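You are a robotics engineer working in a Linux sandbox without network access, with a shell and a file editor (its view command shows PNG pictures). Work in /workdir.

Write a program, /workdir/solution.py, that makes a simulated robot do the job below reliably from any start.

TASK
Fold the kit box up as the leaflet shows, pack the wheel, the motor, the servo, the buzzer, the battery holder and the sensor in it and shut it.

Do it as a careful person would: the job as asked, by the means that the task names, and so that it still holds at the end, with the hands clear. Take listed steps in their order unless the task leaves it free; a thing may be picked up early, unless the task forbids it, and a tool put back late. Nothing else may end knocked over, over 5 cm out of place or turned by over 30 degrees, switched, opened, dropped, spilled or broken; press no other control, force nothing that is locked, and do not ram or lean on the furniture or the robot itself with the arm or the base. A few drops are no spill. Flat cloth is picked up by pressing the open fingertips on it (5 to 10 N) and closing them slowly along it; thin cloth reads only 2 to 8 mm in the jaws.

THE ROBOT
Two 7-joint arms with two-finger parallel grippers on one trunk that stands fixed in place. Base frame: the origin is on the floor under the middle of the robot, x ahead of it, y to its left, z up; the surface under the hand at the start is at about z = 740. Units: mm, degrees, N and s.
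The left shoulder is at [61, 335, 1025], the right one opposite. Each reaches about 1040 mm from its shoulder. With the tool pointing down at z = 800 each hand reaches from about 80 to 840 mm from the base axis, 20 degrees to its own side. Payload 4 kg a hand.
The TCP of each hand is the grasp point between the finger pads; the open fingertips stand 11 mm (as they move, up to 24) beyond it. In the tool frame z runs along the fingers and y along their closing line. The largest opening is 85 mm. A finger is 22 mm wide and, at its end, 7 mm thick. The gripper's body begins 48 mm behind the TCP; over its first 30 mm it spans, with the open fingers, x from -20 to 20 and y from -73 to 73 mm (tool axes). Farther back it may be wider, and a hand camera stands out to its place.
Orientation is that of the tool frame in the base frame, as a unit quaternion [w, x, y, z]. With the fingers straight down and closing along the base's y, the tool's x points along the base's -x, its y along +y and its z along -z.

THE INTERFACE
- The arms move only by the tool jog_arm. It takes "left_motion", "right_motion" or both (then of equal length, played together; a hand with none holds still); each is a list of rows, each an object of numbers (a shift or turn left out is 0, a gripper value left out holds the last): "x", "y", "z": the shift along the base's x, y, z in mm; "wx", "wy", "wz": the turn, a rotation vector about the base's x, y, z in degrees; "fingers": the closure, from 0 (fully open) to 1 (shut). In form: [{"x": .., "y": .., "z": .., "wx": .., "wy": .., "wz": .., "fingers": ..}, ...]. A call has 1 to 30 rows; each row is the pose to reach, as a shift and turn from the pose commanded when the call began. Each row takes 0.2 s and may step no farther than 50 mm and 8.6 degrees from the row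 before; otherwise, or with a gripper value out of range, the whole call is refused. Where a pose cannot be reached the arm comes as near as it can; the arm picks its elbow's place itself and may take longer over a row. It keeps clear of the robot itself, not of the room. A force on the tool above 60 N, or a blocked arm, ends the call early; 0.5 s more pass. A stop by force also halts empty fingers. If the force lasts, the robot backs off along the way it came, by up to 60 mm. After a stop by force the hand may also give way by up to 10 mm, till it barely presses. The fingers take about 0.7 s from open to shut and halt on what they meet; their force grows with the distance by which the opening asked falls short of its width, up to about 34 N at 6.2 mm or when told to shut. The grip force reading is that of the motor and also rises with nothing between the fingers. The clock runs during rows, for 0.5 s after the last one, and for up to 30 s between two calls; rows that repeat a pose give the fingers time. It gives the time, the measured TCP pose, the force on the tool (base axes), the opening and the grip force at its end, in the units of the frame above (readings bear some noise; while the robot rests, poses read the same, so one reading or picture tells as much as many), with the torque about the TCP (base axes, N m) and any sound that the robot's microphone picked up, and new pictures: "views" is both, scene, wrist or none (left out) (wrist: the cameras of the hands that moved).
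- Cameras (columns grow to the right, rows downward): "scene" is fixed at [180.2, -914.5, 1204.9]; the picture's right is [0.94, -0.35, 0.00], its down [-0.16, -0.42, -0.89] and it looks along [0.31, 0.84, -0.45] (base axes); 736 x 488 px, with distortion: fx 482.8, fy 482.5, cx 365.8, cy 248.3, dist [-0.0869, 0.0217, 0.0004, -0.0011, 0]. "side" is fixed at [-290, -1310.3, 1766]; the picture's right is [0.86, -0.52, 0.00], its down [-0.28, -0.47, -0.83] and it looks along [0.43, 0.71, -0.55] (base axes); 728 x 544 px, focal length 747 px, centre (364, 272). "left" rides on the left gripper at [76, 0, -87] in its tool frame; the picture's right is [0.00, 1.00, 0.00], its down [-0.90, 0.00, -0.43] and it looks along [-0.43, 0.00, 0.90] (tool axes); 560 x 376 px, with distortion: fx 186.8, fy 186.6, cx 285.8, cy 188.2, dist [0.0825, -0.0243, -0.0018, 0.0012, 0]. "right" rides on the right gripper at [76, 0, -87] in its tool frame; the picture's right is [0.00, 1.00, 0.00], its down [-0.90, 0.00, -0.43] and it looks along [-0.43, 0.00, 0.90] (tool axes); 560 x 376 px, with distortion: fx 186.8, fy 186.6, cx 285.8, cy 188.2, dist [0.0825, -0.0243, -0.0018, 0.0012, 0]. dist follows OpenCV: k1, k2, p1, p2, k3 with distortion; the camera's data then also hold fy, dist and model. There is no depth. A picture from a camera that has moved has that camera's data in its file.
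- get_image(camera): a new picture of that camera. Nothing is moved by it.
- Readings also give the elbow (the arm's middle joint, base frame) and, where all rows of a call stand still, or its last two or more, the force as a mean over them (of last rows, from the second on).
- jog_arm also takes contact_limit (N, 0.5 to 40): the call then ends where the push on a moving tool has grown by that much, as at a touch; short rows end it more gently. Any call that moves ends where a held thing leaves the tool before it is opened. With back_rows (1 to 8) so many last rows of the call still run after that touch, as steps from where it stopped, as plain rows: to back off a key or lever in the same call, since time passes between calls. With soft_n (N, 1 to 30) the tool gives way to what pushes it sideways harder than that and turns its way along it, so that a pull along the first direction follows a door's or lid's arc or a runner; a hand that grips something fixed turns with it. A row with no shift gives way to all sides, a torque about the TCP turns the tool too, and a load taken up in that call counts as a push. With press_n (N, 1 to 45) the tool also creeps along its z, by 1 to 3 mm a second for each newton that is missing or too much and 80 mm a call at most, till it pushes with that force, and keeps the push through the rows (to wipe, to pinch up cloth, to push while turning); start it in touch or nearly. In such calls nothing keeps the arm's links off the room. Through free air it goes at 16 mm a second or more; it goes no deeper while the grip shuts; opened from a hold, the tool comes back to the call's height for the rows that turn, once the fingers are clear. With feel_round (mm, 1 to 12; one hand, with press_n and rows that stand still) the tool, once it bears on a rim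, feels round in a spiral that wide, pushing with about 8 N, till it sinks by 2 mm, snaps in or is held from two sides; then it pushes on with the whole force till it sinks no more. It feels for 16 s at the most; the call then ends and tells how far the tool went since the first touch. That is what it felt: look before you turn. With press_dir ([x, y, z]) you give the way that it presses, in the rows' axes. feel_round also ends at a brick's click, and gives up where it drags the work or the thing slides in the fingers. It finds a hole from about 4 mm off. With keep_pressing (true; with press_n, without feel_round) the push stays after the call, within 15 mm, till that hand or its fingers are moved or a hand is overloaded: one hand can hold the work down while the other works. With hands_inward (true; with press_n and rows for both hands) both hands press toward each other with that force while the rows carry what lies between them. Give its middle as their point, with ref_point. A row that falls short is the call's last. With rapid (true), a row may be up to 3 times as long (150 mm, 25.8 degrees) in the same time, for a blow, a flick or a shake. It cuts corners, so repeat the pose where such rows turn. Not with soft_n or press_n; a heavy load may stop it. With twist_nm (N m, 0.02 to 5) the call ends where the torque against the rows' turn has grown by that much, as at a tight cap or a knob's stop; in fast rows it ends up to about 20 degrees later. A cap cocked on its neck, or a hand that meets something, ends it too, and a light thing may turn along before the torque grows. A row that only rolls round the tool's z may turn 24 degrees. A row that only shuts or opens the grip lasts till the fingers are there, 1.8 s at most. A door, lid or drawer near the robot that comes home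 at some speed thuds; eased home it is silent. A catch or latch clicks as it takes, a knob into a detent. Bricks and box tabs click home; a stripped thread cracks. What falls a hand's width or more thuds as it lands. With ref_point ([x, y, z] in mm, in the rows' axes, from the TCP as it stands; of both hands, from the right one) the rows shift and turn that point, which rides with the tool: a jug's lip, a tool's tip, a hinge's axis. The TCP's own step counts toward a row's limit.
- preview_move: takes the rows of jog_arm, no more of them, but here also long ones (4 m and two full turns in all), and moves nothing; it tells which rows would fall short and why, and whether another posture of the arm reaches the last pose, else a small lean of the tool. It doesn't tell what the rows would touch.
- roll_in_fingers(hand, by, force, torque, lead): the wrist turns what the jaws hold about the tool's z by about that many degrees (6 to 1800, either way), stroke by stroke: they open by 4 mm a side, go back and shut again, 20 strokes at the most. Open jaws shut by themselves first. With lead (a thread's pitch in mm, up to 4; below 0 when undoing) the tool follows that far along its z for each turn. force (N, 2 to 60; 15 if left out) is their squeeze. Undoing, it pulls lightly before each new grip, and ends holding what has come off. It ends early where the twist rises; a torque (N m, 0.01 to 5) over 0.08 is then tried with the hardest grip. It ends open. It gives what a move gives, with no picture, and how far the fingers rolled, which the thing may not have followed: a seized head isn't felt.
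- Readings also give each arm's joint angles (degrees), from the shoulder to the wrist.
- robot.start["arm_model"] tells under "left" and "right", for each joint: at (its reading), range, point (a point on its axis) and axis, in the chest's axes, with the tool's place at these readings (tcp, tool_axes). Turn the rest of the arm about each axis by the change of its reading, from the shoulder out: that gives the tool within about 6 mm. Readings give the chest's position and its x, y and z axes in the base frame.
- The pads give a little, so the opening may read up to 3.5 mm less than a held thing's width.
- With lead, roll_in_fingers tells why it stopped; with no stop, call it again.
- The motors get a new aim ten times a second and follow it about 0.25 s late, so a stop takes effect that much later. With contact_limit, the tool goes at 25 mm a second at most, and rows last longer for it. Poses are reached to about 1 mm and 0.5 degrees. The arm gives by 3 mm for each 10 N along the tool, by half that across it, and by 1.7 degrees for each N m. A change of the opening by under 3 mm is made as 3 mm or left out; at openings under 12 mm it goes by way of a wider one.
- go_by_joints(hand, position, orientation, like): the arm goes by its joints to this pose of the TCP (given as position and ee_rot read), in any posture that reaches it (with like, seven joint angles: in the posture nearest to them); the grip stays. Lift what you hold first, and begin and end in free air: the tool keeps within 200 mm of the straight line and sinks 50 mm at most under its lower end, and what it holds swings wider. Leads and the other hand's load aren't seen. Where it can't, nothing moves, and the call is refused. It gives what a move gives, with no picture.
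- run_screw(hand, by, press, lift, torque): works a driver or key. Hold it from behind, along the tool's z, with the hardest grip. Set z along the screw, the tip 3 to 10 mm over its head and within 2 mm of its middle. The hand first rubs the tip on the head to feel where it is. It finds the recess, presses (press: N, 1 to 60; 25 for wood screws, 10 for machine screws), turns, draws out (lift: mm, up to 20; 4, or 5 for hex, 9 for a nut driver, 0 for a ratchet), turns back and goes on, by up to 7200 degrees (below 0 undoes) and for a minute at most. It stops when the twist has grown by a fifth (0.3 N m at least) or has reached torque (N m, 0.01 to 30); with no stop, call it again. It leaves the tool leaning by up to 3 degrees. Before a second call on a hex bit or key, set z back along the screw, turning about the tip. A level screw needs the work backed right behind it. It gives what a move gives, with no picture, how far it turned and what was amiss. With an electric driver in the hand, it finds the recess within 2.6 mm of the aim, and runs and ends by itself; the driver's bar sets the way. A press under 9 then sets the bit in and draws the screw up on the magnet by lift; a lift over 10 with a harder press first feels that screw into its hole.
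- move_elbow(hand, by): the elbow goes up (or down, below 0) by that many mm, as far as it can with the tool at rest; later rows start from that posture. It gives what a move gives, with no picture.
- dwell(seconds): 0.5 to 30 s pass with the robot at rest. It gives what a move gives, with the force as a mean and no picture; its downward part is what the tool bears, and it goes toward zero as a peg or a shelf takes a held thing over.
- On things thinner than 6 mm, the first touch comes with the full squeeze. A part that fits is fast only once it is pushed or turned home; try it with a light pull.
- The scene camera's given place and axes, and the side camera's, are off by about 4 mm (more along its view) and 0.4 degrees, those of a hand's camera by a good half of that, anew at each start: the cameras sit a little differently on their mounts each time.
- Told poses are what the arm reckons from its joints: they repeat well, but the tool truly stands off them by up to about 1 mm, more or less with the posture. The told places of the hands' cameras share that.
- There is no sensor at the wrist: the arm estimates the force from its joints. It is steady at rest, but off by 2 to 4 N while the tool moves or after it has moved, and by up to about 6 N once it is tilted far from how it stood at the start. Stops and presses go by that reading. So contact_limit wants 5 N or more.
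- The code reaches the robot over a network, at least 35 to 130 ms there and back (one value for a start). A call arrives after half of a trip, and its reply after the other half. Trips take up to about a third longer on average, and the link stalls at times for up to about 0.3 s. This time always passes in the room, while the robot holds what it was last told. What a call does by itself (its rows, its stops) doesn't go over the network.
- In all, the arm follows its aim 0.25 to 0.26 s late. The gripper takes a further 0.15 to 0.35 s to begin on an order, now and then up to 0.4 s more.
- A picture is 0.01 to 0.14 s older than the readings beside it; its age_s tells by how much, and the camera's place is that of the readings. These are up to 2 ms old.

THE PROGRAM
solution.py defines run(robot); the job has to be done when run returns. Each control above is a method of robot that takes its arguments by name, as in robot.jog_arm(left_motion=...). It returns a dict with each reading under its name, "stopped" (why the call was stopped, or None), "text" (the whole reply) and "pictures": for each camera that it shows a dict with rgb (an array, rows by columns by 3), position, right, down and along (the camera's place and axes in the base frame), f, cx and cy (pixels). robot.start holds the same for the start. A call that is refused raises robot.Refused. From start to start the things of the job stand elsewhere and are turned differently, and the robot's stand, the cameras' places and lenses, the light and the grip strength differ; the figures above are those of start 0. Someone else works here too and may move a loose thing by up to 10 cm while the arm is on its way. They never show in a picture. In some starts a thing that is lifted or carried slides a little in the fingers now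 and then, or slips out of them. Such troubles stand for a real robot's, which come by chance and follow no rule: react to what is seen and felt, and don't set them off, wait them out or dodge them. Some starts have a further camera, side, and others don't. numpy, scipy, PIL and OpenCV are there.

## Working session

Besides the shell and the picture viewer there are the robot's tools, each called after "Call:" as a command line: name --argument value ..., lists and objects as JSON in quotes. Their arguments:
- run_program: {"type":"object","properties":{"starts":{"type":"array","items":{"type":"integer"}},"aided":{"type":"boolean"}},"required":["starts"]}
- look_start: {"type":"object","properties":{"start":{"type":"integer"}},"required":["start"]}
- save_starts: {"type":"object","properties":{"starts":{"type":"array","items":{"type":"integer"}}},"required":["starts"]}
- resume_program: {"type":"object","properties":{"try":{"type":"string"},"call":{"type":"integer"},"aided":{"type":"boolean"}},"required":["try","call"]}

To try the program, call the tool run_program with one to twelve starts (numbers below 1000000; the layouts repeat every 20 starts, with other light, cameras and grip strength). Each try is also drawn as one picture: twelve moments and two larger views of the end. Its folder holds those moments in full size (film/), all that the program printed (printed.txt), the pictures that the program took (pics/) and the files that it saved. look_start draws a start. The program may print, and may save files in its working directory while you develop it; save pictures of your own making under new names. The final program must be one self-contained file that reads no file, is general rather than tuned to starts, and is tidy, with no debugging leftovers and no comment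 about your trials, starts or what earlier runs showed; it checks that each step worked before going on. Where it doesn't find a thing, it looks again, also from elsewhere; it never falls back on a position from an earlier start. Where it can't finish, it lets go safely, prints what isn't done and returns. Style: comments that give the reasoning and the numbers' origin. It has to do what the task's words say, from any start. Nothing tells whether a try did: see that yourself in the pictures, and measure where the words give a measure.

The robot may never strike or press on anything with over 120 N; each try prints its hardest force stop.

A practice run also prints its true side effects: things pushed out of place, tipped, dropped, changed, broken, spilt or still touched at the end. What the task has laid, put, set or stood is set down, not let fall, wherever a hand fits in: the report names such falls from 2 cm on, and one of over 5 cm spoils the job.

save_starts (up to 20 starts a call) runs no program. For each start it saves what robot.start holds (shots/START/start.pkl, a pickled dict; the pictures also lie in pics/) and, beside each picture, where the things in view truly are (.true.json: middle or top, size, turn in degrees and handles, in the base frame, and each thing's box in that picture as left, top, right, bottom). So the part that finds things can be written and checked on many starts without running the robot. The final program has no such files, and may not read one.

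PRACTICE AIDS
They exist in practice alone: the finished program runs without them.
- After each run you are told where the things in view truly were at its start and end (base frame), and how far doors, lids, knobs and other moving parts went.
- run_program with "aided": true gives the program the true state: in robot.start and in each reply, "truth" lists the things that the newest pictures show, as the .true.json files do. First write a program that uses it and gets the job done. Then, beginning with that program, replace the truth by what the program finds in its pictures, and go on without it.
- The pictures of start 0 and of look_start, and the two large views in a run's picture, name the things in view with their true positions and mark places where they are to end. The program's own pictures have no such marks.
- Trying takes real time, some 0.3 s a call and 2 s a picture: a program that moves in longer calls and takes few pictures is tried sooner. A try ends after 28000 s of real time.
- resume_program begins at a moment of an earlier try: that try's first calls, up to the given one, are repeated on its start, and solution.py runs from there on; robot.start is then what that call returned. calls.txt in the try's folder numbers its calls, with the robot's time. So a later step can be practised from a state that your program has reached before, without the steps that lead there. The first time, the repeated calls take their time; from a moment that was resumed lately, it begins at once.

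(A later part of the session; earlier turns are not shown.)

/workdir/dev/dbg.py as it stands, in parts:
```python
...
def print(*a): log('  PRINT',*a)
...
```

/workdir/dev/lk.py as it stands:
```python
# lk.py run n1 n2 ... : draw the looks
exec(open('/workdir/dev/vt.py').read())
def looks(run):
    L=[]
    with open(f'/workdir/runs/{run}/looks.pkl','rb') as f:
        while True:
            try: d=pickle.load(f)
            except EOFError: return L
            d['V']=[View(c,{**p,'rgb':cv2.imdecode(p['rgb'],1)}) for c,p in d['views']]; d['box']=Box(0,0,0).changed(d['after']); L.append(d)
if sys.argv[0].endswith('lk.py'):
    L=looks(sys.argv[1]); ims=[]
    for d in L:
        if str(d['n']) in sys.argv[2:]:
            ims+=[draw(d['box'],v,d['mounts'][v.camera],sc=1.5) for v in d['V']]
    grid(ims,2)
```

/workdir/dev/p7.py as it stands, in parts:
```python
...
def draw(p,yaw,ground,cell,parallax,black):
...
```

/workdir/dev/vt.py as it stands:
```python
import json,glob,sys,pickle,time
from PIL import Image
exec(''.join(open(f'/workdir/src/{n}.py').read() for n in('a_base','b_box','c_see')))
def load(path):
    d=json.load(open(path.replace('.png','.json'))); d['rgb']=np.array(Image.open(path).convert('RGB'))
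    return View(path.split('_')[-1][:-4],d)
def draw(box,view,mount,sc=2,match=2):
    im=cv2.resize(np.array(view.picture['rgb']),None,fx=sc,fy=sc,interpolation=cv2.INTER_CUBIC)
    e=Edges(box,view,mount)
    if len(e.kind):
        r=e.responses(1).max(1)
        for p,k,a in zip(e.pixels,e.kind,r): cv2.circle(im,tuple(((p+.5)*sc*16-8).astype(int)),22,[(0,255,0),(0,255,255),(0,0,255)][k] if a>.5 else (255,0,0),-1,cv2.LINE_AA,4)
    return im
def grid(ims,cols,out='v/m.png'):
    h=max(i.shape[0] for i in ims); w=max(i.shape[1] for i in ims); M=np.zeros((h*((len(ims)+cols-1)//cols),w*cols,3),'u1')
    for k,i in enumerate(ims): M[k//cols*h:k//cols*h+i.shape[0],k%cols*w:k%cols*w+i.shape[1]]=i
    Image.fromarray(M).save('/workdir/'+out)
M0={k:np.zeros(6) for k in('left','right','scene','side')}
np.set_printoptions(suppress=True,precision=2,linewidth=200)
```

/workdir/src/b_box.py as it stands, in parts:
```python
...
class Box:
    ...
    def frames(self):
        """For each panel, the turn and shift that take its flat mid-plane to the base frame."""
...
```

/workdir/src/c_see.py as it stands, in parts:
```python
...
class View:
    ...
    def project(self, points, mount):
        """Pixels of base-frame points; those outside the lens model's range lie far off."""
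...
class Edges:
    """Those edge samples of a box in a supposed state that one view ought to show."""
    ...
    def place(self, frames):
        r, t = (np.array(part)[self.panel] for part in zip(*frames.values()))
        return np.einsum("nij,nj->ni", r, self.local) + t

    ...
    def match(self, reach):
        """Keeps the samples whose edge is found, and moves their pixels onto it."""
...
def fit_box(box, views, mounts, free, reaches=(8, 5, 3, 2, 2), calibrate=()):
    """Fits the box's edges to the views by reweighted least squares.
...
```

```bash
cd /workdir; ./sm
```

```text
=== 069_start10
[frontup] elbow 341.1
[back] look 192 469,-137,-2.6 d[-1.0, -1.6, -0.0] err[0.1, 0.4, 0.4] q0.89 (top 87)
[wing+] look 267 452,-200,-3.3 d[-0.1, -0.0, -0.0] err[-1.0, 0.2, -0.3] q0.70 wing+=82/145
[pack-bat] STOP 321 stopped in row 10 (left hand): the force on the tool changed by as much as was asked; the commanded pose now l
[pack-bat] short 321 12.4 limit 8
[pack-bat] short 337 5.2 limit 6
[finished] # finished 475 1103.4 1000
=== 069_start11
[ear++] look 117 463,-139,-8.7 d[0.0, -1.9, -0.2] err[-0.5, -2.4, 0.3] q0.53
[crease] look 164 462,-140,-8.6 d[0.0, 0.1, 0.0] err[-0.5, -2.3, 0.4] q0.66 front=46/34 top=34/53
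[roll] look 184 462,-140,-8.5 d[0.0, 0.5, 0.0] err[-0.1, -2.9, 0.5] q0.73 front=79/90 top=94/90 inner=91/90
[back] PRINT Freeing the hands: the holding fingers have slipped off
[back] gap 197 85.2
[back] look 207 462,-122,-8.5 d[3.3, 18.7, -0.2] err[-0.5, -0.4, 0.5] q0.95 back=-1/-3 lid=1
[back] CHECK FAILED 207
[back] PRINT Freeing the hands: the holding fingers have slipped off
[back] look 226 464,-104,-8.2 d[2.1, 21.1, 0.3] err[-0.8, -0.3, -0.2] q0.96 back=-1 lid=1
[back] CHECK FAILED 226
[back] look 229 464,-108,-8.1 d[-0.2, -3.3, 0.0] err[-1.0, -3.6, -0.1] q0.79
[back] look 252 465,-105,-8.2 d[0.0, 0.0, 0.0] err[-25.0, -155.6, -0.2] q0.00 back=44/14 lid=27/16
[back] CHECK FAILED 252
[back] FAIL it hasn't worked in 3 tries
=== 069_start2
[frontup] elbow 342.8
[roll] look 185 454,-124,-3.9 d[-0.0, 0.3, 0.0] err[0.1, -0.6, 0.1] q0.78 front=80/90 top=94/88 inner=91/91
[pack-bat] look 335 456,-205,-0.0 d[-1.3, -8.1, 0.0] err[-0.8, -8.5, -0.0] q0.92
[pack-whe] look 353 456,-206,-0.0 d[0.1, -0.1, 0.0] err[-0.7, -8.6, -0.0] q0.90
[pack-ser] NOTE 368 left hand OOR joint 4 at its end; short by 20.0 mm and 0.0 degrees)
[pack-ser] look 371 456,-206,-0.0 d[0.0, 0.1, -0.0] err[-0.7, -8.5, -0.0] q0.91
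[pack-ser] elbow 356.9
[pack-mot] look 389 456,-205,-0.1 d[-0.3, 0.1, -0.0] err[-1.0, -8.4, -0.1] q0.92
[pack-buz] look 407 456,-206,-0.0 d[0.1, -0.1, 0.0] err[-0.9, -8.5, -0.0] q0.90
[pack-buz] elbow 348.9
[pack-sen] look 425 456,-205,-0.1 d[-0.3, 0.1, -0.0] err[-1.2, -8.5, -0.1] q0.90
[pack-sen] elbow 360.1
[all] look 428 456,-205,-0.0 d[0.3, 0.1, 0.1] err[-0.9, -8.3, -0.0] q0.92
[shut] look 433 456,-197,0.2 d[-0.2, 8.6, 0.2] err[-1.2, 0.2, 0.2] q0.88
[finished] # finished 467 1098.5 940
=== 069_start3
[frontup] elbow 346.9
[pack-ser] short 363 7.9 limit 6
[finished] # finished 468 1090.9 956
=== 069_start4
[find] elbow 407.0
[aim] elbow 407.0
[wing-] look 277 458,-197,0.9 d[0.6, 3.6, 0.2] err[-0.3, 0.5, -0.1] q0.51 wing-=70/71
[pack-bat] short 325 5.4 limit 6
[pack-mot] STOP 376 stopped in row 8 (left hand): the held thing left the tool; the commanded pose is now the measured one
[pack-mot] gap 377 0.0
[pack-mot] see 381 mot r100 NONE -0.19 ([506.0, 39.0, 750.0], 174)
[pack-mot] gap 394 20.0
[pack-mot] STOP 395 stopped in row 1 (left hand): the held thing left the tool; the commanded pose is now the measured one
[pack-mot] gap 396 0.0
[pack-mot] see 400 mot r100 NONE -0.19 ([495.0, 29.0, 750.0], 174)
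[pack-mot] short 415 6.1 limit 6
[finished] # finished 499 1148.3 944
=== 069_start5
[find] elbow 368.1
[aim] elbow 368.1
[frontup] elbow 341.9
[roll] look 201 451,-141,-3.9 d[-0.0, -0.0, 0.0] err[-1.7, -1.4, 0.1] q0.81 front=80/90 top=95/90 inner=91/89
[flap] look 322 457,-206,-1.0 d[0.0, -0.1, -0.0] err[-0.5, -7.1, -0.0] q0.74 flap=52/59
[pack-bat] look 349 455,-207,-0.6 d[-1.4, -0.6, 0.4] err[-0.9, -8.7, -0.6] q0.92
[pack-whe] look 367 455,-207,-0.6 d[-0.1, -0.4, 0.0] err[-1.0, -9.1, -0.6] q0.92
[pack-ser] NOTE 382 left hand OOR joint 4 at its end; short by 30.0 mm and 0.0 degrees)
[pack-ser] look 385 455,-207,-0.6 d[0.2, 0.5, -0.0] err[-0.8, -8.6, -0.6] q0.89
[pack-mot] look 403 455,-207,-0.6 d[-0.1, -0.3, 0.0] err[-0.9, -8.9, -0.6] q0.89
[pack-buz] look 421 455,-207,-0.6 d[0.1, 0.1, 0.0] err[-0.8, -8.8, -0.6] q0.88
[pack-sen] STOP 431 stopped in row 1 (left hand): the held thing left the tool; the commanded pose is now the measured one
[pack-sen] gap 432 0.0
[pack-sen] look 436 455,-207,-0.6 d[0.2, -0.2, -0.0] err[-0.6, -9.0, -0.6] q0.92
[pack-sen] see 436 sen r100 NONE -0.12 ([432.0, -53.0, 749.0], 0)
[pack-sen] see 439 sen r280 NONE -0.26 ([432.0, -53.0, 749.0], 0)
[pack-sen] gap 450 15.7
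[pack-sen] short 454 6.9 limit 6
[pack-sen] look 460 455,-207,-0.6 d[-0.2, 0.2, 0.0] err[-0.9, -8.8, -0.6] q0.93
[all] look 463 455,-206,-0.6 d[0.1, 0.6, -0.0] err[-0.7, -8.3, -0.6] q0.92
[shut] look 468 455,-198,-0.5 d[-0.3, 8.0, 0.1] err[-1.1, -0.3, -0.5] q0.85
[finished] # finished 502 1146.3 980
=== 069_start6
[crease] look 181 452,-160,2.1 d[0.0, 0.0, -0.0] err[0.3, -0.5, 0.1] q0.81 front=32/31 top=53/52 (inner 3)
[roll] look 201 451,-160,2.1 d[0.0, -0.0, -0.0] err[-0.5, -0.1, 0.1] q0.76 front=80/90 top=91/88 inner=90/91
[wing+] look 282 447,-200,-5.8 d[-8.8, -4.9, -6.3] err[-1.7, 2.2, 0.2] q0.63 wing+=91/103
[wing-] look 307 450,-199,-5.8 d[-0.0, 0.0, 0.0] err[-2.5, 2.2, 0.2] q0.53 wing-=107/159
[wing-] CHECK FAILED 307
[wing-] look 320 460,-193,0.6 d[10.2, 5.9, 6.4] err[-2.3, 8.1, 0.6] q0.60 wing-=98/103
[flap] look 334 460,-201,0.3 d[0.2, -0.6, -0.3] err[-1.2, -0.5, 0.3] q0.76 flap=54/57 (lid 36)
[pack-bat] look 361 461,-199,0.0 d[0.8, 1.1, -0.2] err[-0.4, 0.6, 0.0] q0.60 (back 8) (wing+ 70)
[pack-whe] look 379 461,-199,-0.0 d[0.0, 0.1, -0.1] err[-0.3, 0.6, -0.0] q0.59 (back 8) (wing+ 70)
[pack-ser] NOTE 394 left hand OOR joint 4 at its end; short by 19.0 mm and 0.0 degrees)
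[pack-ser] look 397 461,-200,-0.0 d[-0.1, -1.0, 0.0] err[-0.4, -0.4, -0.0] q0.52 (back 8) (wing+ 70)
[pack-mot] look 415 461,-200,-0.1 d[0.0, -0.1, -0.0] err[-0.4, -0.5, -0.1] q0.55 (back 8) (wing+ 70)
[pack-buz] look 433 461,-200,0.0 d[0.0, 0.1, 0.1] err[-0.4, -0.3, 0.0] q0.57 (back 8) (wing+ 70)
[pack-sen] look 451 461,-200,0.0 d[-0.0, 0.4, 0.0] err[-0.4, 0.0, 0.0] q0.52 (back 8) (wing+ 70)
[pack-sen] elbow 345.0
[all] look 454 461,-201,0.0 d[0.2, -0.7, 0.0] err[-0.2, -0.7, 0.0] q0.57 (back 8)
[shut] look 459 460,-200,0.4 d[-0.7, 0.5, 0.3] err[-0.9, -0.2, 0.4] q0.79 (back 8)
[shut] STOP 484 stopped in row 15 (left hand): the force on the tool changed by as much as was asked; the commanded pose now l
[shut] short 484 15.7 limit 14
[shut] short 495 -2.2 limit 14
[shut] outline 503 [('side', 1)] 0.00 {'back': 45, 'lid': 29, 'flap': 71}
[shut] CHECK FAILED 503
[shut] outline 525 [('side', 1)] 0.00 {'back': 45, 'lid': 29, 'flap': 68}
[shut] CHECK FAILED 525
[shut] outline 547 [('side', 1)] 0.09 {'back': 45, 'lid': 29, 'flap': 68}
[shut] CHECK FAILED 547
[shut] FAIL it hasn't worked in 3 tries
[shut] gap 547 85.2
=== 069_start7
[frontup] elbow 347.8
[wing+] look 266 451,-198,-3.3 d[-0.0, -0.0, -0.0] err[-0.5, 1.2, 0.7] q0.72 wing+=79/139
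[pack-bat] elbow 358.1
[pack-sen] elbow 369.0
[shut] outline 463 [('side', 1)] 0.61 {'back': 45, 'lid': 29, 'flap': 53}
[shut] CHECK FAILED 463
[shut] outline 485 [('side', 1)] 0.68 {'back': 45, 'lid': 29, 'flap': 50}
[shut] CHECK FAILED 485
[shut] outline 507 [('side', 1)] 0.60 {'back': 45, 'lid': 29, 'flap': 50}
[shut] CHECK FAILED 507
[shut] FAIL it hasn't worked in 3 tries
[shut] gap 507 85.1
=== 069_start8
[frontup] elbow 343.0
[crease] look 164 468,-136,0.3 d[0.0, 0.0, -0.0] err[-1.5, -0.4, 0.3] q0.83 front=32/30 top=53/52 (inner 4)
[back] look 192 467,-136,0.2 d[-2.0, 0.3, 0.0] err[-1.7, 0.7, 0.2] q0.91 (top 87)
[back] look 201 470,-137,0.0 d[2.8, -0.7, -0.1] err[1.0, -0.0, 0.0] q0.96 (top 87)
[shift] look 229 453,-195,0.2 d[-1.8, 0.1, 0.2] err[-1.8, 0.1, 0.2] q0.86 (top 87)
[wing+] look 232 453,-195,0.3 d[-0.3, 0.2, 0.0] err[-2.1, 0.2, 0.3] q0.88 (top 87)
[wing+] look 241 457,-197,0.2 d[3.6, -2.1, -0.1] err[0.5, -0.8, 0.2] q0.86 (top 87)
[wing+] look 253 457,-196,0.4 d[0.6, 0.7, 0.2] err[0.1, -0.1, 0.4] q0.61 wing+=70/70 (top 87)
[wing+] look 266 456,-197,-0.3 d[-0.0, -0.0, -0.0] err[-0.2, -0.2, -0.3] q0.62 wing+=91/157 (top 87)
[wing-] look 278 456,-197,-0.3 d[0.4, -0.2, -0.0] err[0.1, -0.4, -0.3] q0.75 wing-=71/71 (top 87)
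[wing-] look 292 457,-197,0.1 d[-0.0, -0.0, -0.0] err[-0.1, 0.5, 0.1] q0.72 wing-=92/158 (top 87)
[flap] look 306 458,-198,-0.3 d[0.0, -0.0, -0.0] err[0.5, -0.1, -0.3] q0.89 flap=57/60 (top 87)
[pack-bat] short 327 5.0 limit 6
[pack-bat] look 333 454,-197,0.2 d[-3.7, 0.7, 0.5] err[-3.1, -0.5, 0.2] q0.79 (top 87)
[pack-whe] look 351 454,-197,0.2 d[0.2, 0.2, 0.0] err[-3.0, -0.3, 0.2] q0.78 (top 87)
[pack-ser] look 369 454,-197,0.2 d[0.1, 0.0, -0.1] err[-2.8, -0.3, 0.2] q0.90 (top 87)
[pack-mot] STOP 380 stopped in row 4 (left hand): the held thing left the tool; the commanded pose is now the measured one
[pack-mot] gap 381 0.0
[pack-mot] look 385 454,-198,0.2 d[-0.1, -0.3, 0.0] err[-2.9, -0.6, 0.2] q0.76 (top 87)
[pack-buz] look 403 454,-197,0.2 d[-0.3, 0.3, 0.0] err[-3.3, -0.3, 0.2] q0.78 (top 87)
[pack-buz] elbow 348.0
[pack-sen] look 421 454,-197,0.2 d[0.3, -0.1, -0.0] err[-3.0, -0.4, 0.2] q0.79 (top 87)
[all] look 424 454,-197,0.2 d[-0.1, 0.2, 0.0] err[-3.0, -0.2, 0.2] q0.77 (top 87)
[all] see 424 bat r100 0.01 [456.0, -240.0] g3 err[0.3, 2.5],1 z3 tilt0 in box [2.0, -43.0]
[shut] look 429 454,-198,0.3 d[0.1, -0.7, 0.0] err[-2.9, -0.9, 0.3] q0.78 (top 87)
[finished] # finished 463 1070.6 926
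=== 069_start9
[frontup] elbow 340.8
[roll] look 185 445,-139,-2.1 d[-0.0, 0.3, 0.0] err[-1.2, -1.1, -0.1] q0.75 front=80/90 top=95/90 inner=91/90
[pack-bat] STOP 323 stopped in row 10 (left hand): the held thing left the tool; the commanded pose is now the measured one
[pack-bat] gap 324 0.0
[pack-bat] see 328 bat r100 NONE -0.39 ([494.0, 25.0, 749.0], 0)
[pack-mot] look 403 456,-200,-0.3 d[0.3, -0.1, -0.0] err[-0.1, -0.8, -0.3] q0.54
[finished] # finished 481 1109.6 975
```

```bash
cd /workdir && grep -E "look|^#" runs/069_start11/log.txt | cut -c1-110 | head -36; for s in 6 7 10 2 3 9; do echo == $s; sed -n '/# back/,/# wing-/p' runs/069_start$s/log.txt | grep -v '^#' | tail -7| cut -c1-120; done
```

```text
# find call 0 t=0 real 0
# aim call 10 t=26 real 14
  look 13 477,-134,-20.7 d[-0.3, 0.1, 0.0] err[-0.3, -0.7, 0.3] q0.86
  look 20 476,-136,-20.7 d[-0.2, -2.1, -0.0] err[-0.6, -2.8, 0.3] q0.76
# room call 20 t=54 real 28
  look 33 463,-137,-9.1 d[15.8, 2.6, -9.1] err[-0.2, -0.4, -0.1] q0.95
# far call 33 t=78 real 43
  look 36 463,-139,-9.2 d[-0.2, -1.6, -0.1] err[-0.3, -2.0, -0.2] q0.71
  look 45 464,-138,-9.2 d[1.1, 0.6, -0.1] err[-0.3, -0.3, -0.2] q0.95
  look 61 463,-138,-9.5 d[-0.0, 0.0, 0.0] err[-0.4, -0.2, 0.5] q0.89 side+=87/87 (ear+- -21) (ear++ -21)
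# near call 61 t=136 real 84
  look 77 464,-139,-8.8 d[0.0, -0.0, -0.0] err[0.2, -0.8, 0.2] q0.91 side-=86/85 (ear++ -21)
# ear+- call 77 t=177 real 111
  look 89 464,-139,-8.7 d[-0.0, 0.0, 0.0] err[-0.4, -0.7, 0.3] q0.98 ear+-=86/86 (ear++ -21)
# ear-- call 89 t=206 real 136
  look 101 464,-139,-8.6 d[-0.0, -0.0, 0.0] err[-0.4, -1.0, 0.4] q0.97 ear--=88/86 (ear++ -21)
# ear++ call 101 t=246 real 168
  look 108 463,-138,-8.5 d[-1.1, 1.4, 0.1] err[-0.5, -0.6, 0.5] q0.96 (ear++ -21)
  look 117 463,-139,-8.7 d[0.0, -1.9, -0.2] err[-0.5, -2.4, 0.3] q0.53
  look 129 462,-139,-8.6 d[0.0, -0.0, 0.0] err[-0.5, -2.5, 0.4] q0.64 ear++=85/86
# ear-+ call 129 t=298 real 202
  look 141 462,-140,-8.5 d[0.0, -0.0, 0.0] err[0.1, -2.5, 0.5] q0.61 ear-+=87/86
# frontup call 141 t=338 real 228
  look 152 462,-141,-8.6 d[-0.0, -0.0, -0.0] err[-0.5, -2.7, 0.4] q0.68 front=50/49 (ear++ 90)
# crease call 152 t=367 real 250
  look 164 462,-140,-8.6 d[0.0, 0.1, 0.0] err[-0.5, -2.3, 0.4] q0.66 front=46/34 top=34/53
# roll call 164 t=394 real 273
  look 184 462,-140,-8.5 d[0.0, 0.5, 0.0] err[-0.1, -2.9, 0.5] q0.73 front=79/90 top=94/90 inner=91/90 (ear-- 
# back call 184 t=436 real 307
  look 191 459,-141,-8.2 d[-2.6, -1.2, 0.2] err[-1.8, -3.1, 0.8] q0.74 (front 90) (top 90) (ear-- 86) (ear+- 8
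  look 207 462,-122,-8.5 d[3.3, 18.7, -0.2] err[-0.5, -0.4, 0.5] q0.95 back=-1/-3 lid=1 (front 90) (inner 85) 
  look 210 462,-125,-8.5 d[-0.4, -3.0, 0.0] err[-0.9, -3.4, 0.5] q0.75 (front 90) (inner 85) (ear-- 85)
  look 226 464,-104,-8.2 d[2.1, 21.1, 0.3] err[-0.8, -0.3, -0.2] q0.96 back=-1 lid=1 (front 90) (inner 84) (ea
  look 229 464,-108,-8.1 d[-0.2, -3.3, 0.0] err[-1.0, -3.6, -0.1] q0.79 (front 90) (inner 84) (ear-- 85)
  look 238 465,-105,-8.2 d[1.0, 3.0, -0.1] err[-1.0, -0.6, -0.2] q0.94 (front 90) (inner 85) (ear-- 85)
  look 252 465,-105,-8.2 d[0.0, 0.0, 0.0] err[-25.0, -155.6, -0.2] q0.00 back=44/14 lid=27/16 (front 90) (inne
== 6
  look 217 449,-161,2.2 d[-1.3, -0.2, 0.1] err[-1.7, 0.3, 0.2] q0.95 (front 90) (ear-- 85) (ear+- 85)
  look 231 449,-159,2.3 d[0.1, 0.1, -0.0] err[-2.0, 1.1, 0.3] q0.84 back=43 lid=28/57 (front 90)
  look 245 457,-195,0.1 d[1.7, -0.4, 0.1] err[-0.3, -0.4, 0.1] q0.89 (front 90)
  look 248 457,-195,0.1 d[-0.2, 0.1, -0.0] err[-0.5, -0.3, 0.1] q0.86 (front 90)
  look 257 456,-195,0.2 d[-0.1, 0.0, 0.1] err[-1.6, 1.7, 0.2] q0.83 (front 90)
  look 269 456,-195,0.5 d[-0.3, 0.4, 0.2] err[-1.9, 2.1, 0.5] q0.66 wing+=69/70 (front 90) (flap -8)
  look 282 447,-200,-5.8 d[-8.8, -4.9, -6.3] err[-1.7, 2.2, 0.2] q0.63 wing+=91/103 (front 90) (flap -8) (ear+- 86)
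== 7
  look 201 461,-139,9.4 d[0.8, -0.5, -0.1] err[0.2, -0.6, 0.4] q0.96 (ear-- 85) (ear+- 86)
  look 215 461,-138,9.6 d[-0.0, 0.0, 0.0] err[-0.4, -0.3, 0.6] q0.93 back=43 lid=28/57 (inner 88)
  look 229 454,-195,-0.1 d[-0.9, 0.3, -0.1] err[-0.9, -0.7, -0.1] q0.96
  look 232 454,-195,-0.2 d[0.1, -0.5, -0.1] err[-0.8, -1.2, -0.2] q0.91
  look 241 455,-196,0.0 d[1.3, -0.6, 0.2] err[-0.5, 1.3, 0.0] q0.85
  look 253 456,-195,0.3 d[0.1, 0.8, 0.3] err[-1.4, 1.1, 0.3] q0.67 wing+=69/70 (flap -9)
  look 266 451,-198,-3.3 d[-0.0, -0.0, -0.0] err[-0.5, 1.2, 0.7] q0.72 wing+=79/139 (flap -9) (ear+- 86)
== 10
  look 215 469,-138,-2.3 d[-0.0, 0.0, 0.0] err[-1.1, -1.1, -0.3] q0.87 back=44 lid=28/57 (inner 88)
  look 229 455,-194,-0.2 d[0.1, 0.7, -0.2] err[-0.9, -0.3, -0.2] q0.90
  look 232 455,-194,-0.2 d[0.2, 0.2, 0.0] err[-0.7, -0.1, -0.2] q0.90
  look 241 456,-197,-0.0 d[0.7, -3.1, 0.2] err[-1.0, -1.2, -0.0] q0.83
  look 253 456,-196,0.0 d[0.1, 1.0, 0.0] err[-0.8, 0.8, 0.0] q0.70 wing+=68/70 (flap -9)
  STOP 261 stopped in row 1 (right hand): the held thing left the tool; the commanded pose is now the measured one
  look 267 452,-200,-3.3 d[-0.1, -0.0, -0.0] err[-1.0, 0.2, -0.3] q0.70 wing+=82/145 (flap -9) (ear+- 86)
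== 2
  look 229 454,-196,-0.0 d[-0.7, -1.2, -0.0] err[-0.7, -1.2, -0.0] q0.81 (front 90) (inner 88)
  look 232 454,-196,-0.0 d[-0.1, 0.0, 0.0] err[-0.9, -1.2, -0.0] q0.84 (front 90) (inner 88)
  look 241 457,-198,-0.1 d[2.4, -1.4, -0.1] err[0.6, -0.6, -0.1] q0.93 (front 90) (inner 88)
  look 253 456,-196,-0.1 d[-0.1, 1.4, -0.0] err[-0.5, 0.8, -0.1] q0.79 wing+=68/70 (front 90) (inner 88) (flap -9) (ear-
  STOP 260 stopped in row 1 (right hand): the held thing left the tool; the commanded pose is now the measured one
  STOP 262 stopped in row 1 (right hand): the held thing left the tool; the commanded pose is now the measured one
  look 268 457,-197,-0.3 d[-0.0, -0.0, -0.0] err[0.6, 0.3, -0.3] q0.78 wing+=92/156 (front 90) (inner 88) (flap -6) (ear
== 3
  look 201 463,-136,1.6 d[1.7, -0.3, -0.1] err[0.6, -0.7, -0.4] q0.93 (inner 85) (ear-- 85) (ear+- 85)
  look 215 462,-137,1.8 d[-0.0, -0.3, -0.0] err[-0.5, -3.0, -0.2] q0.83 back=45 lid=26/57 (inner 85)
  look 229 453,-195,-0.2 d[-2.2, -0.0, -0.2] err[-1.2, -0.0, -0.2] q0.90 (top 94) (inner 86) (lid 27)
  look 232 453,-195,-0.2 d[0.0, -0.0, 0.0] err[-1.2, -0.1, -0.2] q0.93 (top 94) (inner 86) (lid 27)
  look 241 455,-199,-0.2 d[2.5, -3.7, -0.0] err[0.4, -1.8, -0.2] q0.82 (top 94) (inner 86)
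  look 253 456,-197,-0.1 d[0.4, 1.8, 0.0] err[-0.2, 0.0, -0.1] q0.68 wing+=68/70 (top 94) (inner 86) (flap -9)
  look 266 456,-201,-0.7 d[0.0, -0.3, 0.0] err[0.6, -3.1, 0.3] q0.60 wing+=92/160 (top 94) (inner 86) (flap -6) (ear-- 8
== 9
  look 201 445,-140,-2.1 d[0.6, 0.1, -0.1] err[-0.4, -0.9, -0.1] q0.95 (front 90) (inner 85) (ear-- 85) (ear+- 85)
  look 215 445,-140,-2.0 d[0.0, -0.1, -0.0] err[-0.5, -2.0, -0.0] q0.91 back=45 lid=26/56 (front 90) (inner 85)
  look 229 454,-197,0.0 d[-0.6, -2.0, 0.0] err[-0.6, -1.0, 0.0] q0.85 (front 90) (inner 86)
  look 232 454,-197,0.1 d[-0.5, 0.2, 0.0] err[-1.0, -0.8, 0.1] q0.83 (front 90) (inner 86) (lid 27)
  look 241 456,-200,-0.1 d[2.2, -2.8, -0.1] err[0.2, -2.5, -0.1] q0.89 (front 90) (inner 86)
  look 253 456,-197,0.1 d[-0.1, 2.4, 0.2] err[-0.9, 0.8, 0.1] q0.81 wing+=69/71 (front 90) (inner 86) (flap -9) (ear-- 8
  look 266 455,-198,-0.4 d[0.0, -0.0, -0.0] err[-1.2, 0.6, -0.4] q0.76 wing+=90/156 (front 90) (inner 86) (flap -9) (ear
```

```bash
cd /workdir && ls runs/069_start11/pics | head -24 | tr '\n' ' '; cat > dev/c1.py <<'P'
import sys; run=sys.argv[1]; sys.argv[0]='x'
exec(open('/workdir/dev/lk.py').read())
L=looks(run); print({k:v.round(2) for k,v in L[1]['mounts'].items()})
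fs=sorted(glob.glob(f'/workdir/runs/{run}/pics/*_left.png')); print(fs[:5])
V=[load(f) for f in fs[1:3]]
b=L[0]['box']; m=L[1]['mounts']['left']
grid([draw(b,v,m,sc=1.6) for v in V],2)
P
python3 dev/c1.py 069_start11
```

```text
000_left.json 000_left.png 000_right.json 000_right.png 000_scene.json 000_scene.png 000_side.json 000_side.png 001_right.json 001_right.png 005_right.json 005_right.png 009_right.json 009_right.png 013_right.json 013_right.png 016_right.json 016_right.png 020_left.json 020_left.png 024_left.json 024_left.png 025_left.json 025_left.png {'left': array([-0.1 , -0.27, -0.13, -0.32, -0.81, -2.3 ]), 'right': array([-0.17, -0.03, -0.07,  2.69, -0.92,  0.94])}
['/workdir/runs/069_start11/pics/000_left.png', '/workdir/runs/069_start11/pics/020_left.png', '/workdir/runs/069_start11/pics/024_left.png', '/workdir/runs/069_start11/pics/025_left.png', '/workdir/runs/069_start11/pics/046_left.png']
```

View /workdir/v/m.png

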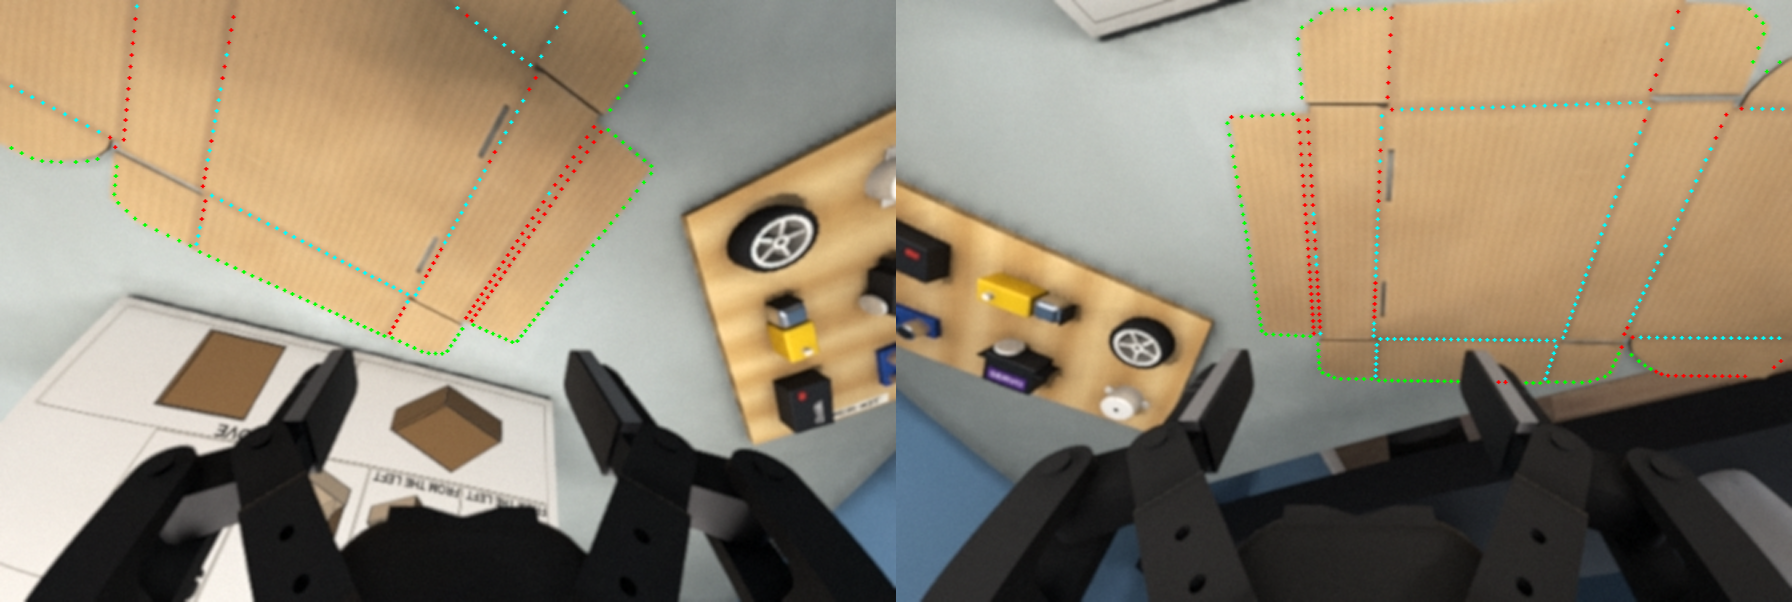

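```bash
cd /workdir && cat > dev/c2.py <<'P'
import sys; runs=sys.argv[1:]; sys.argv[0]='x'
exec(open('/workdir/dev/lk.py').read())
for run in runs:
    L=looks(run); fs=sorted(glob.glob(f'/workdir/runs/{run}/pics/*_left.png'))
    V=[load(f) for f in fs[1:3]]; b=L[0]['box']; T=L[0]['T']; M=dict(L[0]['mounts'])
    out=[]
    for it in range(3):
        b2,M,q=fit_box(b,V,M,{"x":.5,"y":.5,"yaw":.1},calibrate=['left'])
        b3,_,q3=fit_box(b,V[1:],M,dict(x=5,y=5,yaw=2))
        if it in(0,2): out.append(f"{M['left'].round(1).tolist()} db {b2['x']-b['x']:.1f},{b2['y']-b['y']:.1f} q{q:.2f} single {b3['x']-T['x']:.1f},{b3['y']-T['y']:.1f}")
    r=[]
    for v in V:
        e=Edges(b2,v,M['left']); e.match(3); miss=((v.project(e.place(b2.frames()),M['left'])-e.pixels)*e.normal).sum(1)
        r.append(f"o{np.median(miss[e.kind==0]):.2f}±{miss[e.kind==0].std():.2f} c±{miss[e.kind==1].std():.2f}")
    print(run[9:],' | '.join(out),*r)
P
python3 dev/c2.py 069_start{2,3,4,5,6,7,8,9,10,11}
```

```text
2 [0.0, 0.1, 0.1, -0.2, -2.1, -5.5] db 0.1,0.3 q0.82 single 0.8,-0.3 | [0.0, 0.1, 0.1, -0.2, -2.1, -5.5] db 0.1,0.3 q0.82 single 0.8,-0.3 o-0.03±0.54 c±0.52 o0.00±0.54 c±0.49
3 [0.0, 0.0, -0.4, 2.0, 2.3, -3.3] db -0.9,0.4 q0.87 single -1.2,-0.6 | [0.0, 0.0, -0.4, 2.0, 2.3, -3.3] db -0.9,0.4 q0.87 single -1.2,-0.6 o-0.02±0.53 c±0.59 o-0.08±0.65 c±0.45
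4 [-0.1, 0.1, -0.3, 1.6, -2.1, -4.6] db 0.7,-1.1 q0.83 single 0.5,-1.3 | [-0.1, 0.1, -0.3, 1.6, -2.1, -4.6] db 0.7,-1.1 q0.83 single 0.5,-1.3 o-0.02±0.50 c±0.56 o0.03±0.50 c±0.46
5 [0.1, -0.1, 0.0, 0.8, 1.1, -2.0] db -1.4,0.4 q0.80 single -1.0,-0.7 | [0.1, -0.1, 0.0, 0.8, 1.1, -2.0] db -1.4,0.4 q0.80 single -1.0,-0.7 o0.00±0.53 c±0.57 o-0.01±0.65 c±0.47
6 [0.0, -0.1, -0.0, 1.3, 0.9, -2.9] db 1.6,0.0 q0.83 single 0.0,0.3 | [0.0, -0.1, -0.0, 1.3, 0.9, -2.9] db 1.6,-0.0 q0.83 single 0.0,0.3 o-0.08±0.54 c±0.60 o-0.06±0.64 c±0.55
7 [-0.1, 0.1, -0.1, -1.4, 1.2, -5.0] db 0.2,0.3 q0.86 single 0.6,0.3 | [-0.1, 0.1, -0.1, -1.4, 1.2, -5.0] db 0.2,0.3 q0.86 single 0.6,0.3 o-0.07±0.53 c±0.59 o-0.02±0.59 c±0.48
8 [-0.0, 0.1, -0.3, -0.1, -3.0, 4.8] db -1.9,0.5 q0.83 single -1.0,-0.3 | [-0.0, 0.1, -0.3, -0.1, -3.0, 4.8] db -1.9,0.5 q0.83 single -1.0,-0.3 o-0.02±0.56 c±0.71 o-0.02±0.65 c±0.56
9 [0.1, 0.1, -0.0, 1.9, -1.9, -0.4] db -0.0,0.4 q0.84 single 0.1,-1.0 | [0.1, 0.1, -0.0, 1.9, -1.9, -0.4] db -0.0,0.4 q0.84 single 0.1,-1.0 o-0.00±0.55 c±0.57 o-0.05±0.62 c±0.44
10 [-0.1, 0.1, -0.0, 1.4, 0.5, 1.8] db 0.8,1.4 q0.84 single 0.4,0.4 | [-0.1, 0.1, -0.0, 1.3, 0.5, 1.8] db 0.8,1.4 q0.84 single 0.3,0.5 o-0.12±0.56 c±0.58 o-0.04±0.67 c±0.48
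11 [-0.1, -0.3, -0.1, -0.3, -0.8, -2.3] db -0.2,-2.0 q0.77 single -0.6,-2.8 | [-0.1, -0.3, -0.1, -0.3, -0.8, -2.3] db -0.2,-2.0 q0.77 single -0.6,-2.8 o0.13±0.50 c±0.60 o0.09±0.63 c±0.52
```

```bash
cd /workdir && wc -l src/*.py && cat src/a_base.py src/b_box.py
```

```text
   66 src/a_base.py
  129 src/b_box.py
  247 src/c_see.py
  152 src/d_parts.py
  244 src/e_arm.py
  601 src/f_fold.py
  215 src/f_pack.py
   71 src/g_run.py
 1725 total
"""Folds the kit box as its leaflet shows, packs the six parts and shuts the lid.

Units are mm, degrees, N and s.  Most poses are given in the box frame: its origin is on the
table under the middle of the box's floor, Y points to the front wall (the one that rolls over),
X to the far side and Z up.
"""
import re
from contextlib import suppress
from functools import partial

import cv2
import numpy as np
from scipy import ndimage
from scipy.spatial.transform import Rotation

HANDS = ("left", "right")
TABLE = 740.0  # the table's height, from the task
EX, EY, EZ = np.eye(3)
TRIES = 3  # for each step


class GiveUp(Exception):
    """The job can't go on safely."""


# ---------------------------------------------------------------------------- geometry

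def vec(*values):
    return np.array(values, float)


def unit(v):
    return v / np.linalg.norm(v, axis=-1, keepdims=True)


def sin(angle):
    return np.sin(np.radians(angle))


def cos(angle):
    return np.cos(np.radians(angle))


def wrap(angle, period=360):
    return (angle + period / 2) % period - period / 2


def turn(axis, angle):
    """The matrix of a turn about a unit axis."""
    k = np.array([[0, -axis[2], axis[1]], [axis[2], 0, -axis[0]], [-axis[1], axis[0], 0]])
    return np.eye(3) + sin(angle) * k + (1 - cos(angle)) * k @ k


def turned(points, yaw):
    """Points of the plane, turned about its origin."""
    return points @ turn(EZ, yaw)[:2, :2].T


def from_rotvec(rotvec):
    return Rotation.from_rotvec(rotvec, degrees=True).as_matrix()


def to_rotvec(matrix):
    return Rotation.from_matrix(matrix).as_rotvec(degrees=True)


# ---------------------------------------------------------------------------- the box

HALF = 1.5  # half the card's thickness; the hinges lie at this height
WALL = 53.5  # a wall's height between its hinges
LID = 172.0  # the lid's depth between its hinges


def both_halves(half):
    return half + [(-x, y) for x, y in reversed(half)]


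def cutting_pattern():
    """Each panel's parent, a point on its hinge, its way out from there and its flat outline.

    The sizes are measured on rectified pictures of the flat blank.
    """
    panels = {
        "floor": (None, None, None, both_halves([(96.5, -91.5), (96.5, 91.5)])),
        "front": ("floor", (0, 91.5), EY, both_halves([(96.5, 91.5), (96.5, 145)])),
        "top": ("front", (0, 145), EY, both_halves([(94, 145), (94, 151.5)])),
        "inner": ("top", (0, 151.5), EY, both_halves([(94, 151.5), (91, 203)])),
        "back": ("floor", (0, -91.5), -EY, both_halves([(96.5, -145), (96.5, -91.5)])),
        "lid": ("back", (0, -145), -EY, both_halves([(92, -317), (92, -145)])),
        "flap": ("lid", (0, -317), -EY, both_halves([(75.5, -361.5), (86.5, -317)])),
    }
    for s in (-1, 1):
        def mirrored(points, e=1):
            return [(s * x, e * y) for x, y in points]
        panels["side", s] = ("floor", (s * 96.5, 0), s * EX, mirrored(
            [(96.5, -88), (149.3, -88), (149.3, 88), (96.5, 88)]))
        for e in (-1, 1):
            panels["ear", s, e] = (("side", s), (0, e * 88), e * EY, mirrored(
                [(99.5, 88), (147.5, 88), (147.5, 129.5), (137.5, 148), (99.5, 148)], e))
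        panels["wing", s] = ("lid", (s * 92, 0), s * EX, mirrored(
            [(92, -150), (105, -155), (117, -166), (127, -181), (136.5, -200), (136.5, -294.5),
             (92, -309.5)]))
    return panels


PANELS = cutting_pattern()
HINGES = [name for name in PANELS if name != "floor"]


class Box:
    """The box's place (x, y, z, yaw) and the angle of each hinge, 0 being flat."""

    def __init__(self, x, y, yaw):
        self.values = {"x": x, "y": y, "z": TABLE, "yaw": yaw, **dict.fromkeys(HINGES, 0.0)}

    def __getitem__(self, key):
        return self.values[key]

    def changed(self, changes):
        box = Box(0, 0, 0)
        box.values = {**self.values, **changes}
        return box

    @property
    def origin(self):
        return vec(self["x"], self["y"], self["z"])

    @property
    def axes(self):
        return turn(EZ, self["yaw"])

    def local(self, place):
        """The box-frame X and Y of a place on the table."""
        return turned(place - self.origin[:2], -self["yaw"])

    def placed(self, x, y):
        """The place on the table that has this X and Y in the box frame."""
        return self.origin[:2] + turned(vec(x, y), self["yaw"])

    def frames(self):
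        """For each panel, the turn and shift that take its flat mid-plane to the base frame."""
        frames = {"floor": (self.axes, self.origin + HALF * EZ)}
        for name in HINGES:
            parent, hinge, out, _ = PANELS[name]
            r, t = frames[parent]
            fold, hinge = turn(vec(out[1], -out[0], 0), self[name]), vec(*hinge, 0)
            frames[name] = (r @ fold, t + r @ (hinge - fold @ hinge))
        return frames


def panel_sides(name):
    """Yields the ends and the outward normal of each side of a panel's outline."""
    corners = np.array([(*p, 0) for p in PANELS[name][3]], float)
    for a, b in zip(corners, np.roll(corners, -1, 0)):
        out = unit(np.cross(b - a, EZ))
        yield a, b, out * np.sign(out @ (a - corners.mean(0)))


def panel_faces(name):
    """The panel as a convex slab: the normals and offsets of its faces."""
    faces = [(out, out @ a) for a, _, out in panel_sides(name)] + [(EZ, HALF), (-EZ, HALF)]
    return np.array([n for n, _ in faces]), np.array([d for _, d in faces])


def edge_samples():
    """Points 7 mm apart on every panel's outline, with what is known of each."""
    rows = []
    for index, name in enumerate(PANELS):
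        for a, b, out in panel_sides(name):
            length = np.linalg.norm(b - a)
            own_hinge = name != "floor" and out @ PANELS[name][2] < -0.99 and abs(
                out @ (a - vec(*PANELS[name][1], 0))) < 0.1
            count = int(length // 7) if length > 12 else 0
            for k in range(count):
                rows.append((index, a + (b - a) * (k + 0.5) / count, unit(b - a), out, own_hinge))
    return [np.array(column) for column in zip(*rows)]


FACES = {name: panel_faces(name) for name in PANELS}
EDGE_PANEL, EDGE_POINT, EDGE_ALONG, EDGE_OUT, EDGE_IS_HINGE = edge_samples()


def first_hit(frames, eye, points):
    """How far from the eye the ray towards each point first meets the box (inf if never)."""
    rays, nearest = unit(points - eye), np.full(len(points), np.inf)
    for name, (r, t) in frames.items():
        normals, offsets = FACES[name]
        slope = rays @ r @ normals.T + 1e-12
        reach = (offsets - normals @ ((eye - t) @ r)) / slope
        enter = np.where(slope < 0, reach, 0).max(1)
        leave = np.where(slope > 0, reach, np.inf).min(1)
        nearest = np.minimum(nearest, np.where(enter < leave, enter, np.inf))
    return nearest
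```

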